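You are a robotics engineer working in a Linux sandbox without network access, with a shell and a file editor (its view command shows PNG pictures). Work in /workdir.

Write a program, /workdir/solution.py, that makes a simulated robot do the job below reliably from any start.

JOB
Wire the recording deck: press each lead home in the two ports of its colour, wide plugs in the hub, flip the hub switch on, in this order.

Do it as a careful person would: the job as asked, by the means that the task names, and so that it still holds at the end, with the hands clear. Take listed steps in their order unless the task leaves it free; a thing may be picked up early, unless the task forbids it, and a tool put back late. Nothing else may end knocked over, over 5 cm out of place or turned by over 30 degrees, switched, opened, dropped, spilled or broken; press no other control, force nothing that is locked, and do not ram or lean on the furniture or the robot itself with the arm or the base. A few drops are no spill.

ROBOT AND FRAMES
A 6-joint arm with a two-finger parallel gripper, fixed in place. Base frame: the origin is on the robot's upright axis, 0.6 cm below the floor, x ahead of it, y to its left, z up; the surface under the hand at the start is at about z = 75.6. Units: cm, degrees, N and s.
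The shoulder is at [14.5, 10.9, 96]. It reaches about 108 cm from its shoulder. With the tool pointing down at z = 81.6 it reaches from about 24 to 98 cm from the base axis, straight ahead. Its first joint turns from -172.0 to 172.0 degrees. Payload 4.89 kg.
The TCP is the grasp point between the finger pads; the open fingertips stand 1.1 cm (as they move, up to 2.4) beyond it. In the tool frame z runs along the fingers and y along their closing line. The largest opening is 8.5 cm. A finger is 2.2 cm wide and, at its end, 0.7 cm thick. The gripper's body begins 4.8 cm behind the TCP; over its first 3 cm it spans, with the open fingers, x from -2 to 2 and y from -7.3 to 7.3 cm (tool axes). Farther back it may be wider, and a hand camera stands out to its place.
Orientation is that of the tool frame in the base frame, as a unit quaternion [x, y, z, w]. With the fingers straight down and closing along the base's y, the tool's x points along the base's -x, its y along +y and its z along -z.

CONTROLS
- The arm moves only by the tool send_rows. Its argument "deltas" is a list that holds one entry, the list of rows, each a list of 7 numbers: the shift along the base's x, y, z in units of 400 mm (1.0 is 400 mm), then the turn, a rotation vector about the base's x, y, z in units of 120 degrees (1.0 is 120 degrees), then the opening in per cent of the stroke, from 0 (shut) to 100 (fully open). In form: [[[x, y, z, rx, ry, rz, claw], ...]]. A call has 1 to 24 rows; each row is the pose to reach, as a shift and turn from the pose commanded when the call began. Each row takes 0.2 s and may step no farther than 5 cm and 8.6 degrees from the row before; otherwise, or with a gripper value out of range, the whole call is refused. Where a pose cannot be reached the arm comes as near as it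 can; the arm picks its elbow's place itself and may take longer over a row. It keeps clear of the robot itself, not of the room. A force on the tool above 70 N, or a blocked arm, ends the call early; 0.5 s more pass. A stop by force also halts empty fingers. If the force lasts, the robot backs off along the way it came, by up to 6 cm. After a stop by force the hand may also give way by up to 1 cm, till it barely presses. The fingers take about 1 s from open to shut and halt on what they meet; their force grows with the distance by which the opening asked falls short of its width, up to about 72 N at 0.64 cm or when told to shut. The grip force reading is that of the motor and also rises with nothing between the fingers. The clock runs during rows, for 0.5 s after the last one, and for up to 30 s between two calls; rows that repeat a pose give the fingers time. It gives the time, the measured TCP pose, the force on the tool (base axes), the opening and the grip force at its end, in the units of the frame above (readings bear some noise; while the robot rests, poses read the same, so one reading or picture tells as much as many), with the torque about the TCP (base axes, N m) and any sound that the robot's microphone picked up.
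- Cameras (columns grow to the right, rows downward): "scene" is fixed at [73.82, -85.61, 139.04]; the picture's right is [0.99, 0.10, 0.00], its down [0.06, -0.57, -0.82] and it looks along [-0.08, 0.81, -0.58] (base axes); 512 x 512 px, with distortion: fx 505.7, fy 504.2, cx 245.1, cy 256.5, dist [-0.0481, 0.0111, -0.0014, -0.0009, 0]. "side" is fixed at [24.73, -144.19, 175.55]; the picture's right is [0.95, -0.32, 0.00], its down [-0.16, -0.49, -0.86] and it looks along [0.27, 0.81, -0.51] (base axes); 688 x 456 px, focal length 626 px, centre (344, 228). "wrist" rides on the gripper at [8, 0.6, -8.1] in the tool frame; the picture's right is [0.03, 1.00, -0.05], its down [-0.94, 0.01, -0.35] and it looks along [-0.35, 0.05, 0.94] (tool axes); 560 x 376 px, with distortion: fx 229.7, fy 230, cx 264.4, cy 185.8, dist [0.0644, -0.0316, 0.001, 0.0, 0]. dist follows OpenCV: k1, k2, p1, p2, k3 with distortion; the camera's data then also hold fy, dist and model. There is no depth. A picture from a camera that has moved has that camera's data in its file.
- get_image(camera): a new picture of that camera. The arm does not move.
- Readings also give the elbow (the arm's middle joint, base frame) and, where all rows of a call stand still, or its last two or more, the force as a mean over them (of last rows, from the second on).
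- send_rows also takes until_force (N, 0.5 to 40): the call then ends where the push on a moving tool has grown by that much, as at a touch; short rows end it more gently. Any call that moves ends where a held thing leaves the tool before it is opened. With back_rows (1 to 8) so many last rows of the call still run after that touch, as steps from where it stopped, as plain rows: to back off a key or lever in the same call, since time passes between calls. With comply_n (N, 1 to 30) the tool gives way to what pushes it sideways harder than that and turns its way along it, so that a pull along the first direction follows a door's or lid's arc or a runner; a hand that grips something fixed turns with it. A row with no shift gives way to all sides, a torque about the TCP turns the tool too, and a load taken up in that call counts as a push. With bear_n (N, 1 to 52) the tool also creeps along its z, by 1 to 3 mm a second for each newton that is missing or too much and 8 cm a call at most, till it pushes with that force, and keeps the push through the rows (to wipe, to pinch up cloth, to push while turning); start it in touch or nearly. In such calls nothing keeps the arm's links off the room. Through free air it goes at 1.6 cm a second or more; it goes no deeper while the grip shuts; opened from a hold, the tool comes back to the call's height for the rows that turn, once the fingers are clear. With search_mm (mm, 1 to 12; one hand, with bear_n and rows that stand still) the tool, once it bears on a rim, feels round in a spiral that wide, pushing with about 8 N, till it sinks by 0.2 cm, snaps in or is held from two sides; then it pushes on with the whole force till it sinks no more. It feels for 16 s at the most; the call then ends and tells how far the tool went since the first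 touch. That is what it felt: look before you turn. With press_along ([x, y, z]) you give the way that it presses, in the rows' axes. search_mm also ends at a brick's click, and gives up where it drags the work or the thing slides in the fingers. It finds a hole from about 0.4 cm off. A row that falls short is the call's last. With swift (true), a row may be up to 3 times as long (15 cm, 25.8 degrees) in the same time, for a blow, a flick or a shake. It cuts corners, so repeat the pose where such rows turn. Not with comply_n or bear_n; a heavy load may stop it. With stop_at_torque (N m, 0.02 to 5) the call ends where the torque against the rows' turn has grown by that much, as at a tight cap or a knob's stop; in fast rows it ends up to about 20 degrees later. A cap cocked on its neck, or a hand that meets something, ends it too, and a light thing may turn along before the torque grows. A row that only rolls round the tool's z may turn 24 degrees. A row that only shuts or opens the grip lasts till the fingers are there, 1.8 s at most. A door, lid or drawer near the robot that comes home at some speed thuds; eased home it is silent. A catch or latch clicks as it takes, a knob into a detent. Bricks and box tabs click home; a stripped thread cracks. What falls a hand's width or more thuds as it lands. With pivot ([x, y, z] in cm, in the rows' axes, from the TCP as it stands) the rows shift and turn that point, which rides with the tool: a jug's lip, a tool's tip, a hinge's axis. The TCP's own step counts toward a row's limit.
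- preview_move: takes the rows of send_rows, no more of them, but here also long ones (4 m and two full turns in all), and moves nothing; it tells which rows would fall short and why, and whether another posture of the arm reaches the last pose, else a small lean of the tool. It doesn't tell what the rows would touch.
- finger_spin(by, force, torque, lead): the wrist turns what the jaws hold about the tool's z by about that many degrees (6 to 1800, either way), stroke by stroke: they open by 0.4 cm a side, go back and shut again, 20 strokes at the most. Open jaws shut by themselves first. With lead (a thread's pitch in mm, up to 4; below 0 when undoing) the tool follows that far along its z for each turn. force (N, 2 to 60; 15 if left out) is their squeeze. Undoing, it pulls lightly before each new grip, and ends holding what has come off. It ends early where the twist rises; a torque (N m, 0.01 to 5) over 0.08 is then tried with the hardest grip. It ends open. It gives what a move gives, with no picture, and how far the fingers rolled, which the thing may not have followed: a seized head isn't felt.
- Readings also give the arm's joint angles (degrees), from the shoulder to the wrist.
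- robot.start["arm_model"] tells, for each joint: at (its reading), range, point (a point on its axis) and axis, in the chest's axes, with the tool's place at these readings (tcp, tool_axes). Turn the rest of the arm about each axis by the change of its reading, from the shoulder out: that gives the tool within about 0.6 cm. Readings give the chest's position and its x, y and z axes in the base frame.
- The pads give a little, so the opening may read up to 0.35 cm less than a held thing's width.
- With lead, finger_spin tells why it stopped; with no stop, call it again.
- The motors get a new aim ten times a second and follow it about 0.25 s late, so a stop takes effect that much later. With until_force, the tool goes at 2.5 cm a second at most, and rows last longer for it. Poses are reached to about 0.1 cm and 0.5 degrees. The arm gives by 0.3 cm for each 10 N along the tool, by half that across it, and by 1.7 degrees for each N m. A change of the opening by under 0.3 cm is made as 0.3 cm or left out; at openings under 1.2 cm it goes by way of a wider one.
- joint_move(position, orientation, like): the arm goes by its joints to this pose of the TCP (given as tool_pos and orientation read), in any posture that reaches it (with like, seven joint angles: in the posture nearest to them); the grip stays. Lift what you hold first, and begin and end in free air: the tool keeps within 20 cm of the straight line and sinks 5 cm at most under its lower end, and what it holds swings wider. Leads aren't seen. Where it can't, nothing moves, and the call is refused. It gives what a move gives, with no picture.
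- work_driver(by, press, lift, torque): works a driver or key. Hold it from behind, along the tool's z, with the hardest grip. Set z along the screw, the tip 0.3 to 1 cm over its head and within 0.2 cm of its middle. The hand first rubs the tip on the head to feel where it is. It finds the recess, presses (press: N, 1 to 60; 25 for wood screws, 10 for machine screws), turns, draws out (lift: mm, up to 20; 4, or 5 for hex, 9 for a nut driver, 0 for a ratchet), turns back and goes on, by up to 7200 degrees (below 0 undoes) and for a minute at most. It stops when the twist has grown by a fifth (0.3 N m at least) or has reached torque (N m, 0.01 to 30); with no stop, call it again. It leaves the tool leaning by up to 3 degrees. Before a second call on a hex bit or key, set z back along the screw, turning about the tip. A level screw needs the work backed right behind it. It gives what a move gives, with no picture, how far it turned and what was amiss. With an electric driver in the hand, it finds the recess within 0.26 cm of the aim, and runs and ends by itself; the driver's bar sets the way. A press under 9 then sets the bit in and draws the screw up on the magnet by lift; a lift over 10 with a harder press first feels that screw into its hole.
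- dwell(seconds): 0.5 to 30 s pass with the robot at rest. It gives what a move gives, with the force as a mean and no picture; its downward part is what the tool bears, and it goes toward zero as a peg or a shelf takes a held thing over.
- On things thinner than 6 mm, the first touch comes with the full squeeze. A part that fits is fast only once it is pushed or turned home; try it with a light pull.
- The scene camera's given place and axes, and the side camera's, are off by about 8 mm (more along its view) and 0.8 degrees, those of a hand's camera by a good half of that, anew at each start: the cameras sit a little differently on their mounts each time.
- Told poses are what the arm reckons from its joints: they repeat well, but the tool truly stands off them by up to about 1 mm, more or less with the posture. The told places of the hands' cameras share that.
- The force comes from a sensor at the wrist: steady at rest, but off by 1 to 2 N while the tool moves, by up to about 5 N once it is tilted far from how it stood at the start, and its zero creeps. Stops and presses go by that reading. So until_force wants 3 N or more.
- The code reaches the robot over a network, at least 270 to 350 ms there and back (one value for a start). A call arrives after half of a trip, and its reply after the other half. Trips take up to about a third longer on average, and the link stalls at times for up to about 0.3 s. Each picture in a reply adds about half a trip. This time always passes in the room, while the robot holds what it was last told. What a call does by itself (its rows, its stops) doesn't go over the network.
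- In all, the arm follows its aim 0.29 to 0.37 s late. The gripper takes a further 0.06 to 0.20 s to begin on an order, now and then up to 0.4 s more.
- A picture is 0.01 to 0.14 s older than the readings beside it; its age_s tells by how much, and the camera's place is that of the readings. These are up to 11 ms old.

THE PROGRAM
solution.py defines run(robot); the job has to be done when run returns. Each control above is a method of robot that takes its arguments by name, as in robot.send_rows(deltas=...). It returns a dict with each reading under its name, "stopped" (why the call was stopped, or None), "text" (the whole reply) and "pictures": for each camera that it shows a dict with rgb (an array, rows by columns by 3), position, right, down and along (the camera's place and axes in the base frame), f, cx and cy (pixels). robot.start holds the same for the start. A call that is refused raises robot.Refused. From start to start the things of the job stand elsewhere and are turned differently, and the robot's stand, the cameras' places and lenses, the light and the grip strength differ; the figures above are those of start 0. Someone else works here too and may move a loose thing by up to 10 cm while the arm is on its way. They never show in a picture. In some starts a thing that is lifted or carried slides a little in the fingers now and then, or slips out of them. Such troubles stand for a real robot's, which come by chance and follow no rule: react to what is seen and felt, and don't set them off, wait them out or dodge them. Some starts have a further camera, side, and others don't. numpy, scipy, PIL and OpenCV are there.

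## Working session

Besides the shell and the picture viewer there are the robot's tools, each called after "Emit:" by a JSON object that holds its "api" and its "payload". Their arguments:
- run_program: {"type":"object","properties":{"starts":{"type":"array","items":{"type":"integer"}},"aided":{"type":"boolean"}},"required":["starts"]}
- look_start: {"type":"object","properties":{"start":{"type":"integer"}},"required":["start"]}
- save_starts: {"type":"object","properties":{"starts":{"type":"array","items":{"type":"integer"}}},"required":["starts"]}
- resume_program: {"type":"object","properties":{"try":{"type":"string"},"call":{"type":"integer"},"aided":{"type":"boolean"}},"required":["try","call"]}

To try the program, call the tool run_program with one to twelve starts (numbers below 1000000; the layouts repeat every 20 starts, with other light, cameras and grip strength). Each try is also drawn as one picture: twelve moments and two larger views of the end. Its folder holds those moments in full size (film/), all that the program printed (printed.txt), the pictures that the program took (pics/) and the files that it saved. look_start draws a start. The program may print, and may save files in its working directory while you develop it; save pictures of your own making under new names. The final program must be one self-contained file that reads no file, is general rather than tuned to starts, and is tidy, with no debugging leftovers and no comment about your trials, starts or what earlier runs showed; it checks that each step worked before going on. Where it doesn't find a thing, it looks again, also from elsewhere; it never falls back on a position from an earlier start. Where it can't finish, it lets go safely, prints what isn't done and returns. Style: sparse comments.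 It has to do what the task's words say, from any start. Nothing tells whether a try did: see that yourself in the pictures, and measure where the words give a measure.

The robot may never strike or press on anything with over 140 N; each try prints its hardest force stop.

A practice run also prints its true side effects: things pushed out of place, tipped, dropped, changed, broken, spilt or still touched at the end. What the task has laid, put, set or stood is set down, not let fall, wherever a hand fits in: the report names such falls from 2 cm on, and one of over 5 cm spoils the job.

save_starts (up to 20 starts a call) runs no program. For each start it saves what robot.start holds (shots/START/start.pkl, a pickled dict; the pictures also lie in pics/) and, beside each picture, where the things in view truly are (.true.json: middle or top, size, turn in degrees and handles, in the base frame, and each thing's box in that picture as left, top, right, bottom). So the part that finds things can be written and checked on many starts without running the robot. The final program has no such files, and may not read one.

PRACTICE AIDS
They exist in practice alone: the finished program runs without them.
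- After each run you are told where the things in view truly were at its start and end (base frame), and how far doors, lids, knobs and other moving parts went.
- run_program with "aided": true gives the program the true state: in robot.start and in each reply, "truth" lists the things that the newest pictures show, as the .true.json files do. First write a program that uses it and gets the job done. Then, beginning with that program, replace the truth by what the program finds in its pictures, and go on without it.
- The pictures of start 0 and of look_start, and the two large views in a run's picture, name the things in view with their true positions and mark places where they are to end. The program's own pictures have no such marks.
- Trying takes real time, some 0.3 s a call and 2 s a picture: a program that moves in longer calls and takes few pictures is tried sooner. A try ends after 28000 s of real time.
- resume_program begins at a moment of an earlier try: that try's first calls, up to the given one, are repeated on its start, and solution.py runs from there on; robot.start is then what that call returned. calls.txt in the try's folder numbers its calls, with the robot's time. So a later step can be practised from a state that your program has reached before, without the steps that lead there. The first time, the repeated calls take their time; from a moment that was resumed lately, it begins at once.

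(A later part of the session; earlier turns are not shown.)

```bash
cd /workdir && cat src/a_geom.py src/e_plugs.py; cat mkres.py build.sh; ls runs | tail -30
```

```text
"""Wire the recording deck: seat the twelve plugs in their ports, then slide the hub switch on.

Lengths are in cm. The deck frame has its origin on the deck's top under the middle of the
row of ports, x into the ports, y along the row and z up.
"""
from collections import Counter, namedtuple
from functools import lru_cache
from itertools import permutations, product

import cv2
import numpy as np
from scipy import ndimage
from scipy.optimize import least_squares
from scipy.spatial import cKDTree
from scipy.spatial.transform import Rotation

DECK_Z = 76.4
DECK_SIZE = (33.0, 63.0)
DECK_THICK = 1.2
FACE_FROM_MIDDLE = 10.5
NEAR_EDGE = -26.2


def rot(axis, degrees):
    return Rotation.from_euler(axis, degrees, degrees=True).as_matrix()


def rotvec(vector):
    return cv2.Rodrigues(np.asarray(vector, float))[0]


def wrap(degrees):
    return (degrees + 180) % 360 - 180


class Pose:
    """A rigid frame: p is its origin and the columns of R are its axes."""

    def __init__(self, p=(0, 0, 0), R=np.eye(3)):
        self.p, self.R = np.array(p, float), np.array(R, float)

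    def __call__(self, points):
        return np.asarray(points, float) @ self.R.T + self.p

    def __mul__(self, other):
        return Pose(self(other.p), self.R @ other.R)

    def inv(self):
        return Pose(-self.p @ self.R, self.R.T)

    def shifted(self, x=0.0, y=0.0, z=0.0):
        return Pose(self.p + (x, y, z), self.R)

    @property
    def yaw(self):
        return np.degrees(np.arctan2(self.R[1, 0], self.R[0, 0]))


def between(start, goal, step, turn):
    """Poses on the way to the goal, at most so many cm and degrees apart."""
    spin = Rotation.from_matrix(goal.R @ start.R.T).as_rotvec()
    count = int(max(np.linalg.norm(goal.p - start.p) / step, np.degrees(np.linalg.norm(spin)) / turn)) + 1
    return [Pose(start.p + t * (goal.p - start.p), rotvec(t * spin) @ start.R)
            for t in np.arange(1, count + 1) / count]


def lattice(xs, ys, zs):
    return np.stack(np.meshgrid(xs, ys, zs, indexing="ij"), -1).squeeze()


def sample(image, uv, outside=0.0):
    flat = uv.reshape(-1, 2).astype(np.float32)
    count = len(flat)
    flat = np.resize(flat, (count // 1024 + 1, 1024, 2))
    values = cv2.remap(image, flat, None, cv2.INTER_LINEAR, borderValue=(outside,) * 4)
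    values = values.reshape((-1,) + image.shape[2:])[:count]
    return values.reshape(uv.shape[:-1] + image.shape[2:])


class View:
    """A picture with its lens; pose is the camera's place in the frame worked in."""

    def __init__(self, picture):
        self.rgb = np.asarray(picture["rgb"], np.float32)
        axes = np.array([picture["right"], picture["down"], picture["along"]], float).T
        self.told = Pose(picture["position"], Rotation.from_matrix(axes).as_matrix())
        self.pose = self.told
        self.focal = np.array([picture["f"], picture.get("fy", picture["f"])], float)
        self.centre = np.array([picture["cx"], picture["cy"]], float)
        self.dist = np.array(picture.get("dist", np.zeros(5)), float)
        self.clear = np.ones(self.rgb.shape[:2], np.float32)

    def project(self, points, pose=None):
        pose = pose or self.pose
        q = (np.asarray(points, float) - pose.p) @ pose.R
        depth = np.maximum(q[..., 2], 1e-3)
        x, y = q[..., 0] / depth, q[..., 1] / depth
        k1, k2, p1, p2, k3 = self.dist
        r2 = np.minimum(x * x + y * y, 2.6)
        gain = 1 + r2 * (k1 + r2 * (k2 + r2 * k3))
        x, y = np.clip(x, -9, 9), np.clip(y, -9, 9)
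        u = x * gain + 2 * p1 * x * y + p2 * (r2 + 2 * x * x)
        v = y * gain + 2 * p2 * x * y + p1 * (r2 + 2 * y * y)
        return np.stack([u, v], -1) * self.focal + self.centre


Kind = namedtuple("Kind", "name half_width half_height rounding tip tip_half_width")
WIDE = Kind("wide", 0.85, 0.45, 0.15, 1.0, 0.6)
NARROW = Kind("narrow", 0.65, 0.45, 0.15, 0.8, 0.42)
JACK = Kind("round", 0.6, 0.55, 0.33, 1.5, 0.18)
BARREL = Kind("round", 0.6, 0.55, 0.33, 1.0, 0.25)
LEADS = {"red": (WIDE, NARROW), "orange": (JACK, JACK), "yellow": (WIDE, NARROW),
         "green": (WIDE, NARROW), "blue": (BARREL, BARREL), "white": (WIDE, NARROW)}
HUES = {"red": (-35, 12), "orange": (12, 33), "yellow": (33, 68), "green": (90, 165),
        "blue": (195, 250)}
WARM_HUES = (3, 21, 45)
BODY_HALF = 1.3
SLEEVE_END = -2.1

# A plug's frame lies in the middle of its body, x toward its metal tip.
Plug = namedtuple("Plug", "colour kind pose score")
Port = namedtuple("Port", "colour kind y")
# A lead's lane is the range of y that it takes up in front of the ports.
Lead = namedtuple("Lead", "colour plugs ends cord lane")


def seat(port):
    return Pose((-BODY_HALF - 0.05, port.y, PORT_Z))


def on_ground(points):
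    """The points of the plate, or of the table beside it, that lie under these."""
    x, y, _ = np.moveaxis(points, -1, 0)
    beside = (abs(y) > DECK_SIZE[1] / 2 + 0.2) | (x < NEAR_EDGE - 0.2)
    return np.stack([x, y, -DECK_THICK * beside], -1)


def flat(pose):
    return Pose(on_ground(pose.p), rot("z", pose.yaw))


def ramp(values, low, high):
    return np.clip((values - low) / (high - low), 0, 1)


def paint(view, points, mask=None):
    """Marks the convex outline of these points in a mask of the view's size."""
    mask = np.zeros(view.rgb.shape[:2], np.uint8) if mask is None else mask
    pixels = np.clip(view.project(points).reshape(-1, 2), -2000, 2000)
    return cv2.fillConvexPoly(mask, cv2.convexHull(np.round(pixels * 4).astype(np.int32)), 1, shift=2)


def background(image, size):
    small = np.clip(image * 50, 0, 255).astype(np.uint8)[::4, ::4]
    return cv2.resize(cv2.medianBlur(small, size), image.shape[1::-1]).astype(np.float32) / 50


def table_colour(view):
    rim = deck_outline(1.2) - (FACE_FROM_MIDDLE, 0, DECK_THICK)
    rim = rim[seen(view, rim)]
    return np.median(sample(view.balanced, view.project(rim)), 0) if len(rim) else np.ones(3)


def read_colours(view):
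    """Adds to the view, for each colour, how surely (member) and strongly (tint) pixels show it."""
    hx, hy = DECK_SIZE[0] / 2 + FACE_FROM_MIDDLE - 1.5, DECK_SIZE[1] / 2 - 0.7
    plate = lattice(np.linspace(-hx, 0, 28), np.linspace(-hy, hy, 64), 0).reshape(-1, 3)
    plate = plate[(plate - view.pose.p) @ view.pose.R[:, 2] > 1]
    on_plate = paint(view, plate) > 0
    rgb = cv2.GaussianBlur(view.rgb, (0, 0), 0.6) + 1
    bare = on_plate & (view.clear > 0)
    view.balanced = rgb = rgb / np.median(rgb[bare][::7], 0)
    hue = (cv2.cvtColor(rgb, cv2.COLOR_RGB2HSV)[..., 0] + 60) % 360 - 60
    high, low = rgb.max(-1), rgb.min(-1)
    vivid = (high - low) / np.sqrt(high + 0.1)
    view.lead_hues = hue[bare & (vivid > 0.6)]
    hue -= view.cast

    shade = rgb / high[..., None]
    table = table_colour(view)
    around = background(np.where(on_plate[..., None], table, rgb), 11) + 0.01
    away = np.minimum(*(np.abs(shade - tone / tone.max(-1, keepdims=True)).max(-1) for tone in (table, around)))
    inside = paint(view, np.vstack([plate, plate + (5, 0, 0)])) > 0
    unlike_table = np.where(inside, 1, ramp(away, 0.1, 0.2)).astype(np.float32)

    view.member, view.tint = {}, {}
    for colour, (first, last) in HUES.items():
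        level = 0.25 if colour == "green" else 0.4
        in_band = ramp(hue, first - 3, first + 3) * ramp(hue, last + 3, last - 3)
        view.member[colour] = in_band * ramp(vivid, 0.7 * level, 1.3 * level) * unlike_table
        view.tint[colour] = in_band * (high - low)
    window = np.ones((int(3.6 * view.focal[0] / max(view.pose.p[2] - 3, 8)),) * 2, np.uint8)
    ground = np.maximum(background(np.where(bare, low, 1), 31), cv2.morphologyEx(low, cv2.MORPH_OPEN, window))
    pale = ramp(low / high, 0.64, 0.76)
    view.member["white"] = ramp(low / np.maximum(ground, 0.7), 1.35, 1.85) * pale * unlike_table
    view.tint["white"] = low
    view.lead = np.clip(sum(view.member.values()), 0, 1)
    strength = np.where(view.member["white"] > 0.1, low - ground, high - low)
    view.thin = view.lead * ramp(strength / (cv2.dilate(strength, np.ones((5, 5))) + 1e-3), 0.35, 0.6)
    view.free = view.clear
    return view


def colour_cast(views):
    """How far the light shifts the hues of the red, orange and yellow leads, which lie close together."""
    offsets = np.concatenate([view.lead_hues for view in views])[::5, None] - WARM_HUES
    return max(range(-8, 10), key=lambda cast: np.sqrt(np.exp(-((offsets - cast) / 5) ** 2).sum(0)).sum() - 0.01 * abs(cast))


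def label_colours(views, places):
    """The colours of six labels, one of each: the palest is white, the others go by hue. Empty if they don't fit."""
    shades = []
    for place in places:
        spots = place + lattice(0, (-0.9, 0, 0.9), (-0.9, 0.9)).reshape(-1, 3)
        facing = sorted((v for v in views if seen(v, spots, 4).all()), key=lambda v: np.linalg.norm(v.pose.p - place))
        if not facing:
            return []
        shades.append(np.median([sample(v.balanced, v.project(spots)) for v in facing[:3]], (0, 1)))
    hues, saturations, _ = cv2.cvtColor(np.float32([shades]), cv2.COLOR_RGB2HSV)[0].T
    hues = np.where(saturations == saturations.min(), np.inf, (hues + 60) % 360 - 60)
    if not all(first - 10 < hue < last + 10 for hue, (first, last) in zip(np.sort(hues), HUES.values())):
        return []
    return [(*HUES, "white")[rank] for rank in hues.argsort().argsort()]


def box(x0, x1, half_y, half_z):
    return lattice((x0, x1), (-half_y, half_y), (-half_z, half_z)).reshape(-1, 3)


def plug_parts(kind, grow=0.0):
    """Corners of the body, the sleeve with the start of the cord, and the metal tip."""
    return (box(-BODY_HALF - grow, BODY_HALF + grow, kind.half_width + grow, kind.half_height + grow),
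            box(SLEEVE_END - 0.5, -BODY_HALF, 0.33 + grow, 0.3 + grow),
            box(BODY_HALF, BODY_HALF + kind.tip + grow, kind.tip_half_width + grow, 0.22 + grow))


def within(pixels, corners):
    hull = cv2.convexHull(corners.astype(np.float32))[:, 0]
    edge, arm = np.roll(hull, -1, 0) - hull, pixels[:, None] - hull
    side = edge[:, 0] * arm[..., 1] - edge[:, 1] * arm[..., 0]
    return (side >= 0).all(1) | (side <= 0).all(1)


def silhouette(plug, view):
    """Points on the plug's outline in this view and their outward normals, in its own frame."""
    kind, pose = plug.kind, plug.pose
    eye = pose.inv()(view.pose.p)
    core = plug_parts(kind, -kind.rounding)[0]
    ring = core[cv2.convexHull(view.project(pose(core)).astype(np.float32), returnPoints=False)[:, 0]]
    edges = np.roll(ring, -1, 0) - ring
    normals = np.cross(edges, ring - eye)
    spans = np.linalg.norm(normals, axis=1)
    normals *= (np.sign((normals * ring).sum(1)) / spans)[:, None]
    counts = np.round(spans / np.linalg.norm(eye) / 0.15).astype(int)
    index = np.repeat(np.arange(len(ring)), counts)
    share = np.concatenate([(np.arange(n) + 0.5) / max(n, 1) for n in counts])[:, None]
    normals = normals[index]
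    points = ring[index] + share * edges[index] + kind.rounding * normals

    body, sleeve = (view.project(pose(part)) for part in plug_parts(kind, 0.05)[:2])
    beyond = view.project(pose(points + 0.1 * normals))
    keep = ~within(beyond, sleeve)
    flank = np.cross((1, 0, 0), eye) / np.hypot(*eye[1:])
    flanks = np.repeat([flank, -flank], 4, 0)
    xs = np.tile(np.linspace(-1.55, -2.0, 4), 2)[:, None]
    cone = xs * (1, 0, 0) + (0.36 + 0.11 * (xs + BODY_HALF)) * flanks
    shown = ~within(view.project(pose(cone + 0.1 * flanks)), body)
    return np.vstack([points[keep], cone[shown]]), np.vstack([normals[keep], flanks[shown]])


def find_edges(plug, view, reach):
    """Outline points with the pixels where the plug's colour ends, the normals and what is visible."""
    points, normals = silhouette(plug, view)
    pixels = view.project(plug.pose(points))
    outward = (view.project(plug.pose(points + 0.05 * normals)) - pixels) / 0.05
    scale = np.linalg.norm(outward, axis=1, keepdims=True)
    outward /= scale
    span = max(reach * scale.mean(), 2.0)
    steps = np.arange(-span - 3, span + 3.01, 0.25)
    line = pixels[:, None] + steps[:, None] * outward[:, None]
    tint = sample(view.tint[plug.colour], line)
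    fall = -ndimage.gaussian_filter1d(tint, 2, axis=1, order=1, mode="nearest") * 4
    inner, outer = np.roll(tint, 7, 1), np.roll(tint, -10, 1)
    if plug.colour == "white":
        ends = outer < inner * np.where(np.roll(sample(view.member["white"], line), -10, 1) < 0.5, 0.85, 0.7)
    else:
        member = sample(view.member[plug.colour], line)
        ends = (np.roll(member, 6, 1) > 0.5) & (outer < 0.5 * inner)
        fall *= 1 - 0.8 * np.roll(member, -12, 1)
    merit = fall * ends * (np.abs(steps) <= span) * np.exp(-0.5 * (steps / span) ** 2)
    merit *= (fall >= np.roll(fall, 1, 1)) & (fall > np.roll(fall, -1, 1))
    best, rows = merit.argmax(1), np.arange(len(points))
    visible = sample(view.free, pixels) > 0.9
    found = visible & (merit[rows, best] > 0.025)
    return points[found], line[rows, best][found], outward[found], visible.sum()


def fit_plug(plug, views, prior, spread, reaches=(0.3, 0.2, 0.12)):
    """Fits the plug to its outlines near a prior pose (spread: cm and degrees in its own axes).

    The score of the result is the share of the visible outline that was met."""
    spread = np.r_[spread[:3], np.radians(spread[3:])]
    start = prior.inv() * plug.pose
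    x = np.r_[start.p, cv2.Rodrigues(start.R)[0].ravel()]
    for reach in reaches:
        edges = [find_edges(plug, view, reach) for view in views]

        def misses(x):
            pose = prior * Pose(x[:3], rotvec(x[3:]))
            return np.concatenate([((view.project(pose(points)) - pixels) * outward).sum(1)
                                   for view, (points, pixels, outward, _) in zip(views, edges)])

        first = misses(x)
        slopes = np.array([misses(x + 1e-3 * e) - first for e in np.eye(6)]).T / 1e-3
        change = np.zeros(6)
        for scale in (reach * 8, reach * 5, 0.5):
            weights = 1 / (1 + ((first + slopes @ change) / scale) ** 2) / 0.8 ** 2
            change = -np.linalg.solve(slopes.T * weights @ slopes + np.diag(spread ** -2.0),
                                      slopes.T * weights @ first + x / spread ** 2)
        x = x + change
        met = np.exp(-0.5 * ((first + slopes @ change) / 0.8) ** 2).sum()
        plug = plug._replace(pose=prior * Pose(x[:3], rotvec(x[3:])),
                             score=met / (sum(e[3] for e in edges) + 5))
    return plug


def coverage(plug, views, points):
    """How well these points of the plug show its colour; other leads in front count by half."""
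    total = weight = 0
    for view in views:
        pixels = view.project(plug.pose(points))
        own, free = sample(view.member[plug.colour], pixels), sample(view.free, pixels)
        hidden = sample(view.lead, pixels) - own
        total += (free * (own + 0.1 * hidden)).sum()
        weight += (free * (1 - 0.7 * hidden)).sum()
    return (total + 0.5) / (weight + 1)


def body_points(kind):
    return lattice(np.linspace(-1.1, 1.1, 7), np.linspace(-1, 1, 5) * (kind.half_width - 0.15),
                   kind.half_height - 0.2).reshape(-1, 3)


def refine_lying(plug, views):
    """Refines a plug that lies on the deck and scores how well it explains the views."""
    views = [v for v in views if seen(v, plug.pose(body_points(plug.kind))).mean() > 0.5]
    if not views:
        return plug._replace(score=0.0)
    plug = fit_plug(plug, views, flat(plug.pose).shifted(z=plug.kind.half_height), (0.5, 0.5, 0.1, 4, 4, 15))
    body = coverage(plug, views, body_points(plug.kind))
    sleeve = coverage(plug, views, lattice(np.linspace(-1.5, -2.5, 6), 0, 0))
    ahead = coverage(plug, views, lattice(BODY_HALF + plug.kind.tip + np.linspace(0.3, 0.9, 4), 0, 0))
    level = flat(plug.pose).shifted(z=plug.kind.half_height)
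    if plug.pose.p[2] < level.p[2] + 0.2:
        plug = plug._replace(pose=level)
    around = coverage(plug, views, lattice((-2, -1, 0, 1), (-1.3, 1.3), 0).reshape(-1, 3))
    score = (0.3 + 0.7 * plug.score) * body * (0.4 + 0.6 * sleeve) * (1 - 0.15 * ahead) * (1 - 0.7 * around ** 3)
    return plug._replace(score=score)


CELL = 0.1
MAP_X, MAP_Y = np.arange(-34, 0.01, CELL), np.arange(-46, 36.01, CELL)


def on_map(image, points):
    return sample(image, (points[..., 1::-1] - (MAP_Y[0], MAP_X[0])) / CELL)


def top_maps(views):
    """For each colour, the deck seen from above; the steepest views count most."""
    cells = on_ground(lattice(MAP_X, MAP_Y, 0)) + (0, 0, 0.6)
    sums = {colour: [0, 1e-4] for colour in LEADS}
    for view in views:
        pixels, sight = view.project(cells), cells - view.pose.p
        weight = sample(view.free, pixels) * (sight[..., 2] ** 2 / (sight ** 2).sum(-1)) ** 3
        lead = sample(view.lead, pixels)
        for colour, pair in sums.items():
            own = sample(view.member[colour], pixels)
            pair[0] += weight * (own + 0.04 * (lead - own))
            pair[1] += weight * (1 - 0.85 * (lead - own))
    return {colour: (total / weight).astype(np.float32) for colour, (total, weight) in sums.items()}


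def plug_guesses(top, colour, kind):
    """The poses at which a template of body and sleeve matches a top map best."""
    i, j = np.nonzero(cv2.blur(top, (9, 9))[::2, ::2] > 0.6)
    spots = on_ground(lattice(MAP_X, MAP_Y, 0)[2 * i, 2 * j]) + (0, 0, kind.half_height)
    spots = spots[on_map(cv2.blur(top, (61, 61)), spots) < 0.6]
    w = kind.half_width
    zones = [(1.0, lattice(np.linspace(-1.15, 1.15, 6), (0.15 - w, 0, w - 0.15), 0)),
             (0.4, lattice((-1.6, -1.9, -2.2, -2.5), 0, 0)),
             (-0.3, lattice((-1, -0.35, 0.35, 1), (-w - 0.3, w + 0.3), 0)),
             (-0.2, lattice((-1.75, -2.1), (-0.7, 0.7), 0)),
             (-0.2, lattice((1.7, BODY_HALF + kind.tip + 0.4), (0.1 - w, 0, w - 0.1), 0))]
    yaws = np.arange(-180, 180, 10)
    turns = rot("z", yaws[:, None])
    scores = np.zeros((len(spots), len(yaws)))
    for weight, zone in zones if len(spots) else ():
        turned = np.einsum("aij,kj->aki", turns, zone.reshape(-1, 3))
        scores += weight * on_map(top, spots[:, None, None] + turned).mean(-1)
    guesses = []
    while len(guesses) < 6 and scores.max(initial=0) > 0.6:
        k, a = np.unravel_index(scores.argmax(), scores.shape)
        if len(guesses) > 1 and scores[k, a] < 0.75 * guesses[1].score:
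            break
        guesses.append(Plug(colour, kind, Pose(spots[k], turns[a]), scores[k, a]))
        scores[np.ix_(np.linalg.norm(spots - spots[k], axis=1) < 0.85, abs(wrap(yaws - yaws[a])) < 45)] = 0
    return guesses


def overlap(one, two):
    inside = np.abs(two.pose.inv()(one.pose(body_points(one.kind))))
    return np.mean((inside[:, 0] < BODY_HALF) & (inside[:, 1] < two.kind.half_width))


def find_plugs(views, tops, ports):
    """The loose plugs that belong into these ports, as far as the views show them."""
    plugs = []
    for colour in LEADS:
        kinds = [port.kind for port in ports if port.colour == colour]
        found = {}
        for kind in set(kinds):
            fits = [refine_lying(guess, views) for guess in plug_guesses(tops[colour], colour, kind)]
            found[kind] = [plug for plug in fits if plug.score > 0.35] + [None]

        def worth(choice):
            clash = len(choice) == 2 and max(overlap(*choice), overlap(*choice[::-1]))
            return sum(plug.score - 0.25 for plug in choice) - 1.5 * clash

        choices = [[plug for plug in pick if plug] for pick in product(*(found[k] for k in kinds))]
        plugs += max(choices, key=worth)
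    return plugs


def distance_to(places, points):
    return cKDTree(places[:, :2]).query(points[..., :2])[0]


def find_lead(colour, tops, plugs):
    """A lead as its top map shows it, or None; thick places stand in for plugs that weren't found."""
    cells = lattice(MAP_X, MAP_Y, 0.3)
    top, rival = tops[colour], np.max([tops[other] for other in tops if other != colour], 0)
    cord = (top > 0.4) & (cv2.blur(top, (45, 45)) < 0.6) & (cv2.blur(top - 0.8 * rival, (5, 5)) > 0)
    pieces = ndimage.label(cv2.dilate(np.uint8(cord), np.ones((15, 15))))[0]
    sizes = np.bincount(pieces[cord & (cells[..., 0] > -26)], minlength=1)
    if sizes.max() < 200:
        return None
    cord &= np.isin(pieces, np.flatnonzero(sizes > 0.25 * sizes.max()))
    plugs = [plug for plug in plugs if plug.colour == colour]
    thickness = cv2.blur(np.float32(cord), (13, 13))
    ends = [plug.pose.p for plug in plugs] or cells[thickness > 0.9 * thickness.max()]
    ys = np.r_[cells[cord & (cells[..., 0] > -16)][:, 1], np.array(ends)[:, 1]]
    return Lead(colour, plugs, np.array(ends), cells[cord][::3], np.percentile(ys, (1, 99)))
# mkres.py EXPERIMENT|- ROUNDS run:call ...   (resume with call-1)
import sys,pickle,re,subprocess,numpy as np
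from tools import log
exp,rounds=sys.argv[1],int(sys.argv[2]); S={}
for spec in sys.argv[3:]:
    run,c=spec.split(':'); c=int(c); C=pickle.load(open(f'runs/{run}/cal.pkl','rb')); L=log(run)
    n,p,R,seated=[f for f in C['frames'] if f[0]==c][0]
    latched=int(re.search(rf'call {c} .*latched (\d+)',open(f'runs/{run}/notes.txt').read())[1])
    S[L[c-1][2]['time']]=dict(at=list(L[c-1][2]['tool_pos']),frame=(p.tolist(),R.tolist()),fix=[a.tolist() for a in C['fix']],told=[a.tolist() for a in C['told']],ports=[(k,float(y)) for k,y in C['ports']],
        seated=seated,latched=latched,levels=[{k:int(v) for k,v in d.items()} for d in C['levels'][c]],home=(list(L[0][2]['tool_pos']),list(L[0][2]['orientation'])))
subprocess.run(['./build.sh','dev'])
open('solution.py','a').write(f'''
DEV_ROUNDS = {rounds}
_S = {S!r}
def experiment(job):
    if job.wire_all(): print('switch', job.switch_on())
def _run(robot):
    s = _S[min(_S, key=lambda t: abs(t - robot.start['time']) / 20 + np.linalg.norm(np.subtract(_S[t]['at'], robot.start['tool_pos'])))]
    arm = Arm.__new__(Arm); arm.robot = robot; arm.reply = robot.start
    arm.aim = arm.measured(); arm.gap = robot.start['opening']; arm.latched = s['latched']; arm.cast = 0
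    arm.home = Pose(s['home'][0], Rotation.from_quat(s['home'][1]).as_matrix())
    arm.frame, arm.mount_fix, arm.told_mount = Pose(*s['frame']), Pose(*s['fix']), Pose(*s['told'])
    ports = [Port(k, LEADS[k][int(abs(y) > HUB_HALF)], y) for k, y in s['ports']]
    job = Job(arm, Deck(arm.frame, ports)); job.deck.seated = {{ports[k] for k in s['seated']}}; job.deck.snapped = {{p for p in job.deck.seated if s['latched'] >= len(s['seated']) or p.y < 27}}
    job.levels, job.shifts = map(Counter, s['levels'])
    register(job); experiment(job)
''' + (open(f'src/{exp}.py').read() if exp!='-' else ''))
#!/bin/sh
# build.sh dev|final
cd /workdir
if [ "$1" = final ]; then cat src/[a-h]_*.py | grep -v '#DEV$' > solution.py; else cat src/[a-h]_*.py src/dev.py > solution.py; fi
python -c "import ast;ast.parse(open('solution.py').read())" && wc -l solution.py
038_start17
038_start30
038_start31
038_start4
038_start7
039_start17
040_start17
041_start4
042_start4
043_start4
044_start4
045_start32
045_start33
045_start34
045_start35
045_start36
045_start37
045_start38
045_start39
046_start39
047_start38
048_start35
049_start40
049_start41
049_start42
049_start43
049_start44
049_start45
049_start46
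049_start47
```

```bash
cd /workdir && sed -n 270,301p src/g_job.py; cat runs/041_start4/printed.txt | head -80; cat src/x17.py
```

```text
                if depth < -0.35 or not self.resists() or port not in self.deck.snapped:
                    self.push(port, home)
                if not self.leave(port, latched):
                    self.carry(Pose((CARRY_X, min(port.y, 25), home.p[2]), home.R))
                    self.lower(SHUT_REACH + 0.2)


class Job(Hand):
    """Looks the deck over, does one step, and so on, until every plug is seen in its port."""

    def __init__(self, arm, deck):
        super().__init__(arm, deck)
        self.setbacks, self.fumbles, self.shifts, self.levels = (Counter() for _ in range(4))
        self.tried, self.laid = [], set()
        self.views, self.tops, self.plugs, self.leads = [], {}, [], []

    def overview(self):
        """Looks the deck over, and keeps the frame on it if it has slid."""
        arm, deck = self.arm, self.deck
        places = lattice(0, [port.y for port in deck.ports], PORT_Z)
        for glance in (None, *GLANCES, None):
            views = self.look_from(OVERVIEW)
            shift, agreeing = deck_shift(views, places)
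            if agreeing >= 4:
                deck.frame = arm.frame = arm.frame * shift
                if agreeing >= 9 or abs(shift(places) - places).max() < 0.3:
                    return [read_colours(arm.place(view)) for view in views]
            elif glance:
                rough = sight_deck(arm, glance)
                deck.frame = arm.frame = rough.shifted(z=arm.frame.p[2] - rough.p[2])
        raise LookupError("the deck is out of sight")

['wide green plug', 'narrow green plug', 'narrow white plug']
(-2.3, 2.0, 1.05) (0, 0, 0) t 1.60 end [ 1.22  0.05 -0.06] [ 5.  1. -3.] moved [ 0.57 -0.01] at 0.6 0.5 plug [-1.21  0.06  2.34] ['heard: snap']
      out 0 0 [ 0.57 -0.01  0.  ]
(-4.1, 2.9, 1.45) (0, 0, 0) t 1.70 end [1.46 0.   0.05] [ 1.  0. -0.] moved [1.78 0.06] at 2.4 2.2 plug [-2.26  0.09  2.34] 
(-3.1, 2.4, 1.25) (0, 0, 0) t 1.50 end [1.25 0.03 0.08] [ 1.  1. -1.] moved [1.39 0.08] at 3.7 3.6 plug [-2.23  0.01  2.34] 
(-2.3, 2.6, 1.2) (0, 0, 0) t 1.60 end [ 1.17 -0.    0.02] [1. 1. 0.] moved [1.53 0.16] at 5.3 5.2 plug [-2.51  0.03  2.34] 
(-2.3, 2.0, 1.05) (-0.15, 0, 0) t 1.50 end [ 1.02 -0.01 -0.29] [ 0. -0. -7.] moved [0.76 0.05] at 6.0 5.9 plug [-2.    0.05  1.84] 
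(-2.3, 2.0, 1.05) (0.15, 0, 0) t 1.50 end [ 1.02 -0.   -0.02] [ 1.  0. -1.] moved [1.11 0.2 ] at 7.1 6.6 plug [-2.4  -0.06  2.44] 
(-2.3, 2.0, 1.05) (0, 0.12, 0) t 1.60 end [ 0.98 -0.03  0.04] [ 1.  0. -1.] moved [0.98 0.16] at 8.1 7.5 plug [-2.37  0.08  2.34] 
(-2.3, 2.0, 1.05) (0, -0.12, 0) t 1.60 end [ 1.   -0.01  0.02] [ 1.  1. -0.] moved [0.98 0.24] at 9.1 8.6 plug [-2.37 -0.17  2.34] 
EXC
def _refs(arm, port):
    r = arm.listen(arm.robot.get_image(camera='scene'))
    _D['tilt'] = {q['name']: q.get('tilt') for q in r['truth']}
    return {q['name']: np.array(q['centre']) for q in r['truth'] if 'plug' in q['name'] and 'round' not in q['name']}
def push2(self, home, tip):
    arm = self.arm
    port = min(self.deck.ports, key=lambda p: abs(p.y - home.p[1]))
    latched, F0 = arm.latched, arm.frame
    own = f'{port.kind.name} {port.colour} plug'
    A = {k: F0.inv()(v) for k, v in _refs(arm, port).items()}
    A = {k: v for k, v in A.items() if k != own and v[2] > 2 and v[0] > -2}
    print(list(A))
    def track():
        T = _refs(arm, port); ks = [k for k in A if k in T]
        a = np.array([A[k][:2] for k in ks]); b = np.array([F0.inv()(T[k])[:2] for k in ks])
        da, db = a - a.mean(0), b - b.mean(0)
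        R = rot('z', np.degrees(np.arctan2((da[:, 0] * db[:, 1] - da[:, 1] * db[:, 0]).sum(), (da * db).sum())))
        S = Pose((*(b.mean(0) - R[:2, :2] @ a.mean(0)), 0), R)
        arm.frame = F0 * S
        return S((0, port.y, 0)) - (0, port.y, 0), S.yaw, (arm.frame.inv()(T[own]) - (0, port.y, 0) if own in T else None)
    last = np.zeros(3)
    def trial(rows, z=0, y=0, yaw=0):
        nonlocal last, home
        arm.move(home.shifted(-2), step=0.5, rest=2)
        _, _, p = track(); tilt = _D['tilt'].get(own) - 90
        if abs(tilt) > 1:
            c = p + (2, port.y, 0)
            home = Pose((c[0], c[1], 2.34), rot('y', tilt)) * Pose(-c) * home
            arm.move(home.shifted(-2), step=0.5, rest=2); print('   level', p, tilt, '->', track()[2], _D['tilt'].get(own))
        for x in np.arange(-1.1, 1.5, 0.2):
            arm.move(home.shifted(x), step=0.3, rest=1)
            if arm.force[0] < -4: break
        onset = arm.pose.p[0] - home.p[0] + arm.force[0] / 30
        _, _, p = track(); print(f'   onset {onset:.2f}', arm.pose.p - home.p, arm.force.round(0), p, _D['tilt'].get(own))
        o = (Pose((0.4, port.y, 0), rot('z', yaw)) * Pose((-0.4, -port.y, 0)) * home).shifted(onset, y, z); z = (z, y, yaw)
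        arm.move(o.shifted(rows[0]), step=0.3 if rows[0] > -1 else 0.7, rest=2)
        t0 = arm.reply['time']
        arm.send([o.shifted(k) for k in (*rows[1:], rows[-1])], swift=bool(abs(np.diff(rows)).max() > 4.95))
        e, f, h, t = arm.pose.p - o.p, arm.force.round(0), extra(arm.reply, 28), arm.reply['time'] - t0
        s, yaw, p = track()
        print(rows, z, f't {t:.2f}', 'end', e, f, 'moved', (s - last)[:2], f'at {s[0]:.1f} {yaw:.1f}', 'plug', p, _D['tilt'].get(own), h, flush=True); last = s
        if arm.latched > latched:
            arm.move(arm.pose); here = arm.pose.shifted(-s[0])
            arm.move(here.shifted(-0.3), step=0.2)
            for k in range(4):
                if arm.latched <= latched: break
                arm.move(here, step=0.3, rest=2); arm.send([here.shifted(-2 - 2 * k), here.shifted(-2), here.shifted(-2)], swift=k > 1)
            last, yaw, p = track()
            print('      out', k, arm.latched - latched, last, flush=True)
            if arm.latched > latched: raise LookupError
        return last[0]
    for rows in PROFILES:
        if trial(*rows) > 9: break
    raise LookupError
Hand.push = push2
B = (-2.3, 2.0, 1.05)
PROFILES = [((-2.3, 1.7, 1.4),), ((-0.2, 1.8, 1.8),), ((-3.4, 1.4, 1.4),), ((-1.2, 1.6, 1.4),), ((-0.4, 1.5, 1.4),), ((-3.6, 1.2, 1.2),), ((-2.3, 2.0, 2.0),), ((-2.3, 1.3, 1.2),), ((-6, 1.4, 1.4),), ((-2.3, 1.7, 1.4),)]
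def experiment(job):
    job.read_leads(job.overview()); job.step()
```

```bash
cd /workdir && grep -n -A60 "narrow red to" runs/049_start47/notes.txt | cut -c1-170 | head -220
```

```text
308:  -> narrow red to 27.5
309-   close [-0. -0. -0.] 0 0.86
310-   grasp cost 0.54 firm True body True gap 2.14 PART [ 0. -0.  1.] [-0.8  -0.1   0.22] skew 0 lean 8 z 0.45 
311-   landed [ 0.03  0.02 -0.01] 
312-   landed [ 0.03  0.03 -0.04] 
313-   shut 1.27 74.5 
314-   carried [-0.14 -1.32  1.39] 1.27 
315-   held [ 0.01  0.04 -0.01] pitch -0.0 score 0.62 kept 0.61 
316-   blocked [-0.82 -0.38  1.93] [ 0.41 -2.02  1.7 ] ['stopped in row 13: the force on the tool changed by as much ']
317-      -0.65 [-0.72 -0.06 -0.02] [-0.7  -1.4   0.51] 1.27 
318-      -0.35 [-0.5   0.01 -0.04] [-5.09 -2.11  0.79] 1.27 
319-      jab -0.77 [-0.28 -0.03 -0.  ] [-21.32  -4.1    5.2 ] 
320-      0.38 [-0.28 -0.03 -0.  ] [-21.36  -4.07   4.92] 1.27 
321-      jab -3.02 [-0.23 -0.   -0.01] [-25.32  -4.01   4.8 ] 
322-      0.48 [-0.23 -0.   -0.01] [-25.03  -3.83   4.8 ] 1.27 
323-      jab -1.92 [-0.21  0.02 -0.1 ] [-25.12  -1.92   4.1 ] 
324-      0.53 [-0.2   0.02 -0.1 ] [-25.08  -2.     4.2 ] 1.27 
325-      jab -3.02 [-0.01  0.   -0.28] [-16.04  -0.54  -1.1 ] 
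326-      0.48 [-0.01  0.   -0.28] [-16.03  -0.26  -1.24] 1.27 
327-      jab -0.74 [ 0.65  0.07 -0.17] [-10.26   1.19   0.1 ] 
328-   pulled [-1.77 -0.04  0.02] [ 0.71 -0.75  1.94] 
329-   held [0.15 0.04 0.01] pitch -1.3 score 0.64 kept 0.63 
330-   blocked [-1.2  -0.52  1.99] [ 0.06 -2.91  1.6 ] ['stopped in row 12: the force on the tool changed by as much ']
331-   search [ 0.89  0.1  -0.27] [-6.81 -1.71  2.71] 1.27 ['the tool went since the first touch: [0.15, 0.03, -0.23]', 'stopped in row 3: it sank and bears again, or is 
332-   pulled [-1.79  0.01  0.05] [ 0.44 -0.51  0.96] 
333-   aside [-8.  16.5] 1
334-   carried [ 0.26 -1.09  2.14] 1.27 
335-   FAILED
336-  shift [ 0.6   0.   -0.65] [ 0.6   0.01 -0.51] 33 25
337-round 22 call 819 t 1834 seated 8 latched 8 slid 0.2 1.8
338-  plan 0.0 B[-30,-22]2 R[1,17]2
339-   round [ -7.05 -29.65   0.55] -3 score 0.90 grasp 0.0 cost 0.0
340-   round [ -6.67 -22.39   0.55] -1 score 0.82 grasp 0.1 cost 1.1
341-  -> round blue to -27.2
342-   close [ 0.    0.02 -0.  ] 0 0.81
343-   grasp cost 0.00 firm True body True gap 2.24 [-0.45 -0.    0.22] skew 0 lean 8 z 0.55 
344-   landed [0.05 0.05 0.05] 
345-   shut 1.21 74.7 
346-   carried [ 0.44 -1.6   1.66] 1.21 
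347-   held [ 0.03  0.02 -0.  ] pitch -0.0 score 0.58 kept 0.57 
348-      -0.85 [-0.86 -0.   -0.02] [-0.23 -1.11  1.  ] 1.21 
349-      -0.55 [-0.69 -0.05 -0.04] [-4.34 -1.27  1.56] 1.21 
350-      -0.25 [-0.5  -0.05 -0.07] [-8.21 -2.08  3.42] 1.21 
351-      jab -0.82 [ 0.09 -0.01 -0.05] [-8.95 -1.55  3.9 ] ['heard: snap']
352-  shift [0. 0. 0.] [0. 0. 0.] 34 28
353-round 23 call 853 t 1895 seated 9 latched 9 slid 0.2 1.8
354-   seat green 14.5 [-0.2   0.04 -0.04] 0.71 [0.99 0.99 0.98]
355-  plan 0.0 B[-31,-22]1 R[1,17]2
356-   round [ -6.58 -22.32   0.55] -2 score 0.82 grasp 0.5 cost 0.7
357-  -> round blue to -1.7
358-   close [ 0.03 -0.   -0.  ] 0 0.81
359-   grasp cost 0.45 firm True body True gap 2.04 PART [0.  0.  1.2] [-0.45 -0.1   0.22] skew 0 lean 8 z 0.55 
360-   landed [-0.01 -0.    0.03] 
361-   landed [0.01 0.01 0.1 ] 
362-   shut 1.21 75.0 
363-   carried [-0.62 -1.62  1.05] 1.21 
364-   held [0.03 0.01 0.  ] pitch -0.1 score 0.52 kept 0.52 
365-      -0.85 [-0.84 -0.01 -0.03] [-0.24 -1.49  1.7 ] 1.21 
366-      -0.55 [-0.68 -0.02 -0.03] [-4.7  -1.87  2.07] 1.21 
367-      -0.25 [-0.53 -0.03 -0.06] [-8.6  -1.59  2.15] 1.21 
368-      jab -0.82 [ 0.14 -0.02 -0.09] [-8.67 -2.46  2.1 ] ['heard: snap']
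--
391:  -> narrow red to 27.5
392-   close [ 0.02 -0.03 -0.01] -1 0.85
393-   grasp cost 0.00 firm True body True gap 2.34 [-0.45  0.    0.22] skew -0 lean 8 z 0.44 
394-   landed [-0.04 -0.01  0.02] 
395-   shut 1.33 74.9 
396-   carried [-0.06 -2.02  1.81] 1.27 
397-   held [-0.03  0.01 -0.  ] pitch -0.3 score 0.63 kept 0.63 
398-   blocked [-1.43 -0.6   1.89] [ 0.34 -2.11  1.1 ] ['stopped in row 12: the force on the tool changed by as much ']
399-      -0.65 [-0.69  0.06 -0.05] [-1.36 -1.73 -0.44] 1.27 
400-      -0.35 [-0.52  0.08 -0.06] [-4.47 -1.78 -1.19] 1.27 
401-      jab -0.77 [-0.26  0.08  0.01] [-20.1   -3.13   4.8 ] 
402-      0.38 [-0.26  0.08  0.01] [-20.03  -3.26   4.62] 1.27 
403-      jab -3.02 [-0.23  0.09 -0.13] [-23.82  -3.83   3.4 ] 
404-      0.48 [-0.23  0.09 -0.13] [-23.86  -3.82   3.27] 1.27 
405-      jab -1.92 [-0.2   0.04 -0.1 ] [-23.53  -4.34   3.1 ] 
406-      0.53 [-0.2   0.04 -0.1 ] [-23.6   -4.48   2.99] 1.27 
407-      jab -3.02 [ 0.01  0.03 -0.13] [-16.36  -2.04   0.8 ] 
408-      0.48 [ 0.01  0.03 -0.13] [-16.4   -1.97   0.9 ] 1.27 
409-      jab -0.73 [ 0.59  0.11 -0.05] [-12.73  -0.94   1.1 ] 
410-   pulled [-1.79  0.02  0.11] [ 0.6  -3.79  1.31] 
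411-   held [-0.05  0.01  0.  ] pitch -1.6 score 0.65 kept 0.62 
412-   blocked [-1.37 -0.57  1.99] [ 0.14 -2.2   1.4 ] ['stopped in row 12: the force on the tool changed by as much ']
413-   search [ 0.84  0.   -0.09] [-7.15 -1.6   0.93] 1.27 ['the tool went since the first touch: [0.22, -0.07, 0.02]']
414-   pulled [-1.47 -0.5   0.5 ] [-0.19 -1.28  1.2 ] 
415-   aside [-10.25  24.  ] 1
416-   carried [ 0.77 -1.76  1.3 ] 1.27 
417-   FAILED
418-  shift [ 0.6   0.   -0.49] [ 0.53  0.02 -0.5 ] 34 22
419-round 26 call 983 t 2172 seated 11 latched 11 slid 0.2 2.8
420-  -> draw back 8.5 [0.19 1.52 2.85]
421-   drawn [-1.22  0.   -0.02] [ 0.49 -1.    1.3 ] ['stopped in row 7: the force on the tool changed by as much a']
422-  shift [0.2  0.   0.16] [0.22 0.01 0.05] 32 23
423-round 27 call 1002 t 2208 seated 11 latched 11 slid 0.1 2.7
424-  -> draw back 8.5 [0.14 1.41 2.69]
425-   drawn [-1.27  0.   -0.03] [ 0.08 -2.    1.4 ] ['stopped in row 7: the force on the tool changed by as much a']
426-  shift [0. 0. 0.] [0. 0. 0.] 29 18
427-round 28 call 1021 t 2244 seated 11 latched 11 slid -0.1 2.4
428-  -> draw back 8.5 [-0.15  1.13  2.41]
429-   drawn [-1.2  -0.01 -0.07] [ 0.08 -1.3   2.5 ] ['stopped in row 7: the force on the tool changed by as much a']
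430-  shift [0.2  0.   0.16] [0.19 0.03 0.15] 31 19
431-round 29 call 1040 t 2279 seated 11 latched 11 slid -0.2 2.1
432-   seat green 14.5 [-0.15  0.05 -0.05] 0.67 [0.99 0.99 0.99]
433-  plan 0.0 R[3,24]1
434-   narrow [-10.37  22.84   0.45] 40 score 0.88 grasp 0.0 cost 1.0
435:  -> narrow red to 27.5
436-   close [-0.03  0.03 -0.  ] 0 0.85
437-   grasp cost 0.00 firm True body True gap 2.34 [-0.45  0.    0.22] skew -0 lean 8 z 0.45 
438-   landed [-0.02  0.04 -0.02] 
439-   shut 1.27 74.8 
440-   carried [ 0.07 -2.11  1.82] 1.27 
441-   held [-0.04  0.01  0.  ] pitch -1.4 score 0.65 kept 0.64 
442-   blocked [-1.54 -0.7   1.88] [ 0.27 -1.8   1.9 ] ['stopped in row 11: the force on the tool changed by as much ']
443-      -0.65 [-0.7   0.12 -0.01] [-0.59 -0.61  1.46] 1.27 
444-      -0.35 [-0.5   0.07  0.02] [-4.53 -1.87  0.14] 1.27 
445-      jab -0.75 [-0.23  0.18  0.02] [-20.15  -2.45   2.8 ] 
446-      0.40 [-0.23  0.18  0.01] [-20.08  -2.47   2.98] 1.27 
447-      jab -3.02 [-0.23  0.1  -0.1 ] [-20.26  -3.35   1.7 ] 
448-      0.48 [-0.22  0.1  -0.08] [-19.91  -3.81   2.06] 1.27 
449-      jab -1.92 [-0.15  0.06  0.01] [-21.05  -8.23   4.4 ] 
450-      0.53 [-0.15  0.06  0.01] [-21.19  -8.36   4.21] 1.27 
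451-      jab -3.02 [-0.06  0.04 -0.09] [-15.73  -7.43   2.3 ] 
452-      0.48 [-0.06  0.04 -0.09] [-15.53  -7.57   2.  ] 1.27 
453-      jab -0.78 [0.47 0.05 0.  ] [-12.54  -7.78   3.1 ] 
454-   pulled [-0.33  0.04  0.08] [-1.71 -6.17  0.9 ] ['stopped in row 4: the force on the tool changed by as much a']
455-  shift [ 0.6   0.   -0.32] [ 0.46  0.   -0.45] 34 25
456-round 30 call 1089 t 2370 seated 12 latched 11 slid -0.1 3.0
457-  -> draw back 8.5 [-0.14  1.43  3.  ]
458-   drawn [-1.24  0.01  0.05] [ 0.5 -1.8  0.9] ['stopped in row 7: the force on the tool changed by as much a']
459-  shift [0.2  0.   0.16] [0.21 0.03 0.07] 31 21
460-round 31 call 1108 t 2406 seated 12 latched 11 slid -0.2 2.8
461-  -> draw back 8.5 [-0.22  1.29  2.79]
462-   drawn [-1.24 -0.08  0.04] [ 0.69 -1.7   1.2 ] ['stopped in row 7: the force on the tool changed by as much a']
463-  shift [0. 0. 0.] [0. 0. 0.] 29 16
464-round 32 call 1127 t 2441 seated 12 latched 11 slid -0.5 2.5
465-   seat red 27.5 [-0.43  0.11  0.01] 0.04 [0.6 0.1 0.5]
466-   seat green 14.5 [-0.15  0.06 -0.02] 0.72 [0.99 0.99 0.98]
467-  plan 0.0 R[3,29]1
468-   narrow [-2.18 27.74  0.45] 40 score 0.79 grasp 2.5 cost 4.0
469:  -> narrow red to 27.5
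470-   close [ 0.07 -0.02 -0.  ] -1 0.66
471-   grasp cost 2.78 firm False body True gap 3.11 [-1.64  0.23  0.22] skew -25 lean 8 z 0.45 
472-   landed [ 0.08 -0.16  4.89] ['stopped in row 4: the force on the tool changed by as much a']
473-   FAILED
474-  shift [0. 0. 0.] [ 0.  0. -0.] 32 17
475-round 33 call 1148 t 2476 seated 11 latched 11 slid -0.5 2.5
476-   seat orange -20.5 [ 0.15 -0.    0.01] 0.77 [0.99 0.99 0.99]
477-   seat white -14.5 [ 0.14  0.02 -0.02] 0.83 [0.96 0.99 0.99]
478-   seat blue -27.2 [ 0.15  0.01 -0.01] 0.71 [0.99 0.99 0.99]
479-  plan 0.0 R[3,29]1
480-   narrow [-2.19 27.73  0.45] 40 score 0.80 grasp 3.1 cost 5.1
481:  -> narrow red to 27.5
482-   close [ 0.03  0.03 -0.  ] 1 0.79
483-   grasp cost 3.10 firm False body False gap 1.48 [-5.27 -0.29  0.22] skew 13 lean 8 z 0.45 
484-   landed [-0.03 -0.06 -0.07] ['stopped in row 5: the force on the tool changed by as much a']
485-   shut 0.15 74.2 
486-   aside [-11.  24.] 1
487-   carried [ 0.58 -2.    0.91] 0.15 
488-   hooked [ 0.29 -2.5   0.9 ]
489-  shift [0.2  0.   0.16] [0.09 0.01 0.04] 33 24
490-round 34 call 1177 t 2539 seated 11 latched 11 slid -0.4 2.5
491-   seat green 14.5 [-0.15  0.05 -0.03] 0.68 [0.99 0.99 0.99]
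492-  plan 0.0 R[4,26]1
493-   narrow [-12.25  25.02   0.45] 37 score 0.88 grasp 0.1 cost 1.7
494:  -> narrow red to 27.5
495-   close [-0.03 -0.   -0.  ] -1 0.85
496-   grasp cost 0.14 firm True body True gap 2.34 [-0.8  -0.    0.11] skew -0 lean 2 z 0.45 
497-   landed [ 0.05  0.   -0.05] 
498-   shut 1.27 74.9 
499-   carried [ 0.17 -1.65  2.11] 1.27 
500-   held [ 0.07  0.05 -0.01] pitch 1.3 score 0.63 kept 0.59 
501-   blocked [-1.85 -0.86  1.95] [ 1.28 -3.81  0.9 ] ['stopped in row 11: the force on the tool changed by as much ']
502-   blocked [-1.56 -0.35  1.87] [ 0.39 -1.4   1.1 ] ['stopped in row 3: the force on the tool changed by as much a']
503-      -0.65 [-0.68 -0.02 -0.03] [-2.37 -1.52 -1.08] 1.27 
504-      -0.35 [-0.52 -0.01 -0.03] [-6.46 -1.28 -0.5 ] 1.27 
505-      jab -0.82 [-0.34 -0.01 -0.01] [-23.62  -4.18   2.5 ] 
506-      0.33 [-0.34 -0.01 -0.01] [-23.46  -4.18   2.33] 1.27 
507-      jab -3.02 [-0.25  0.01 -0.08] [-25.42  -3.27   2.8 ] 
508-      0.48 [-0.25  0.01 -0.08] [-25.45  -3.16   3.01] 1.27 
509-      jab -1.92 [-0.17 -0.   -0.09] [-24.52  -3.57   1.3 ] 
510-      0.53 [-0.17  0.01 -0.09] [-24.45  -3.22   1.43] 1.27 
511-      jab -3.02 [ 0.06 -0.04 -0.19] [-15.41  -1.32  -1.8 ] 
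512-      0.48 [ 0.06 -0.05 -0.19] [-15.09  -1.31  -1.75] 1.33 
513-      jab -0.64 [ 0.92  0.03 -0.03] [-5.89  1.03  0.7 ] 
514-   pulled [-1.78 -0.08  0.05] [ 0.38 -1.12  0.57] 
515-   held [0.01 0.04 0.  ] pitch -1.3 score 0.62 kept 0.62 
516-   blocked [-1.49 -0.78  2.08] [ 1.18 -4.31  1.6 ] ['stopped in row 12: the force on the tool changed by as much ']
517-   search [ 1.21  0.11 -0.12] [-6.63 -1.39  0.6 ] 1.27 ['the tool went since the first touch: [0.22, -0.05, -0.08]']
518-   pulled [-0.17  0.18  0.16] [ 0.39 -1.5   1.3 ] ['stopped in row 4: the force on the tool changed by as much a']
519-  shift [ 0.8   0.   -0.65] [ 0.77 -0.02 -0.69] 32 22
520-round 35 call 1234 t 2664 seated 12 latched 11 slid -0.3 4.0
521-  -> draw back 8.5 [-0.29  1.85  3.99]
522-   drawn [-1.28  0.04  0.04] [ 0.92 -1.08  1.3 ] ['stopped in row 7: the force on the tool changed by as much a']
523-  shift [0.2  0.   0.16] [0.16 0.02 0.05] 34 24
524-round 36 call 1253 t 2700 seated 12 latched 11 slid -0.4 3.8
525-  -> draw back 8.5 [-0.41  1.68  3.77]
526-   drawn [-1.21  0.01  0.07] [ 1.23 -1.38  2.1 ] ['stopped in row 7: the force on the tool changed by as much a']
527-  shift [0.2  0.   0.16] [0.19 0.01 0.08] 30 20
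528-round 37 call 1272 t 2735 seated 12 latched 11 slid -0.5 3.5
529-  -> draw back 8.5 [-0.54  1.47  3.48]
530-   drawn [-1.26  0.01  0.07] [ 0.52 -1.59  2.8 ] ['stopped in row 7: the force on the tool changed by as much a']
531-  shift [0. 0. 0.] [0. 0. 0.] 27 19
532-round 38 call 1291 t 2771 seated 12 latched 11 slid -0.8 3.2
533-  -> draw back 8.5 [-0.82  1.19  3.2 ]
534-   drawn [-1.28  0.   -0.03] [ 0.11 -0.9   1.3 ] ['stopped in row 7: the force on the tool changed by as much a']
535-  shift [0.2  0.   0.16] [0.23 0.04 0.12] 34 22
536-round 39 call 1310 t 2807 seated 12 latched 11 slid -0.9 2.9
537-   seat red 27.5 [0.58 0.07 0.01] 0.1 [0.63 0.44 0.5 ]
538-   seat green 14.5 [-0.15  0.07 -0.03] 0.68 [0.99 0.99 0.99]
539-  -> again red 27.5 0.58
540-   landed [ 0.08 -0.01 -0.02] 
541-   shut 0.0 60.5 
542-   eased 0.19 0.0 
543-  shift [0. 0. 0.] [0. 0. 0.] 33 26
544-round 40 call 1333 t 2850 seated 12 latched 11 slid -0.9 2.9
545-   seat orange -5.1 [-0.14 -0.04  0.  ] 0.73 [0.99 0.99 0.99]
546-   seat red 27.5 [0.68 0.09 0.02] 0.11 [0.65 0.47 0.5 ]
547-   seat green 14.5 [-0.2   0.05 -0.03] 0.71 [0.99 0.99 0.99]
548-  -> again green 14.5 -0.2
```

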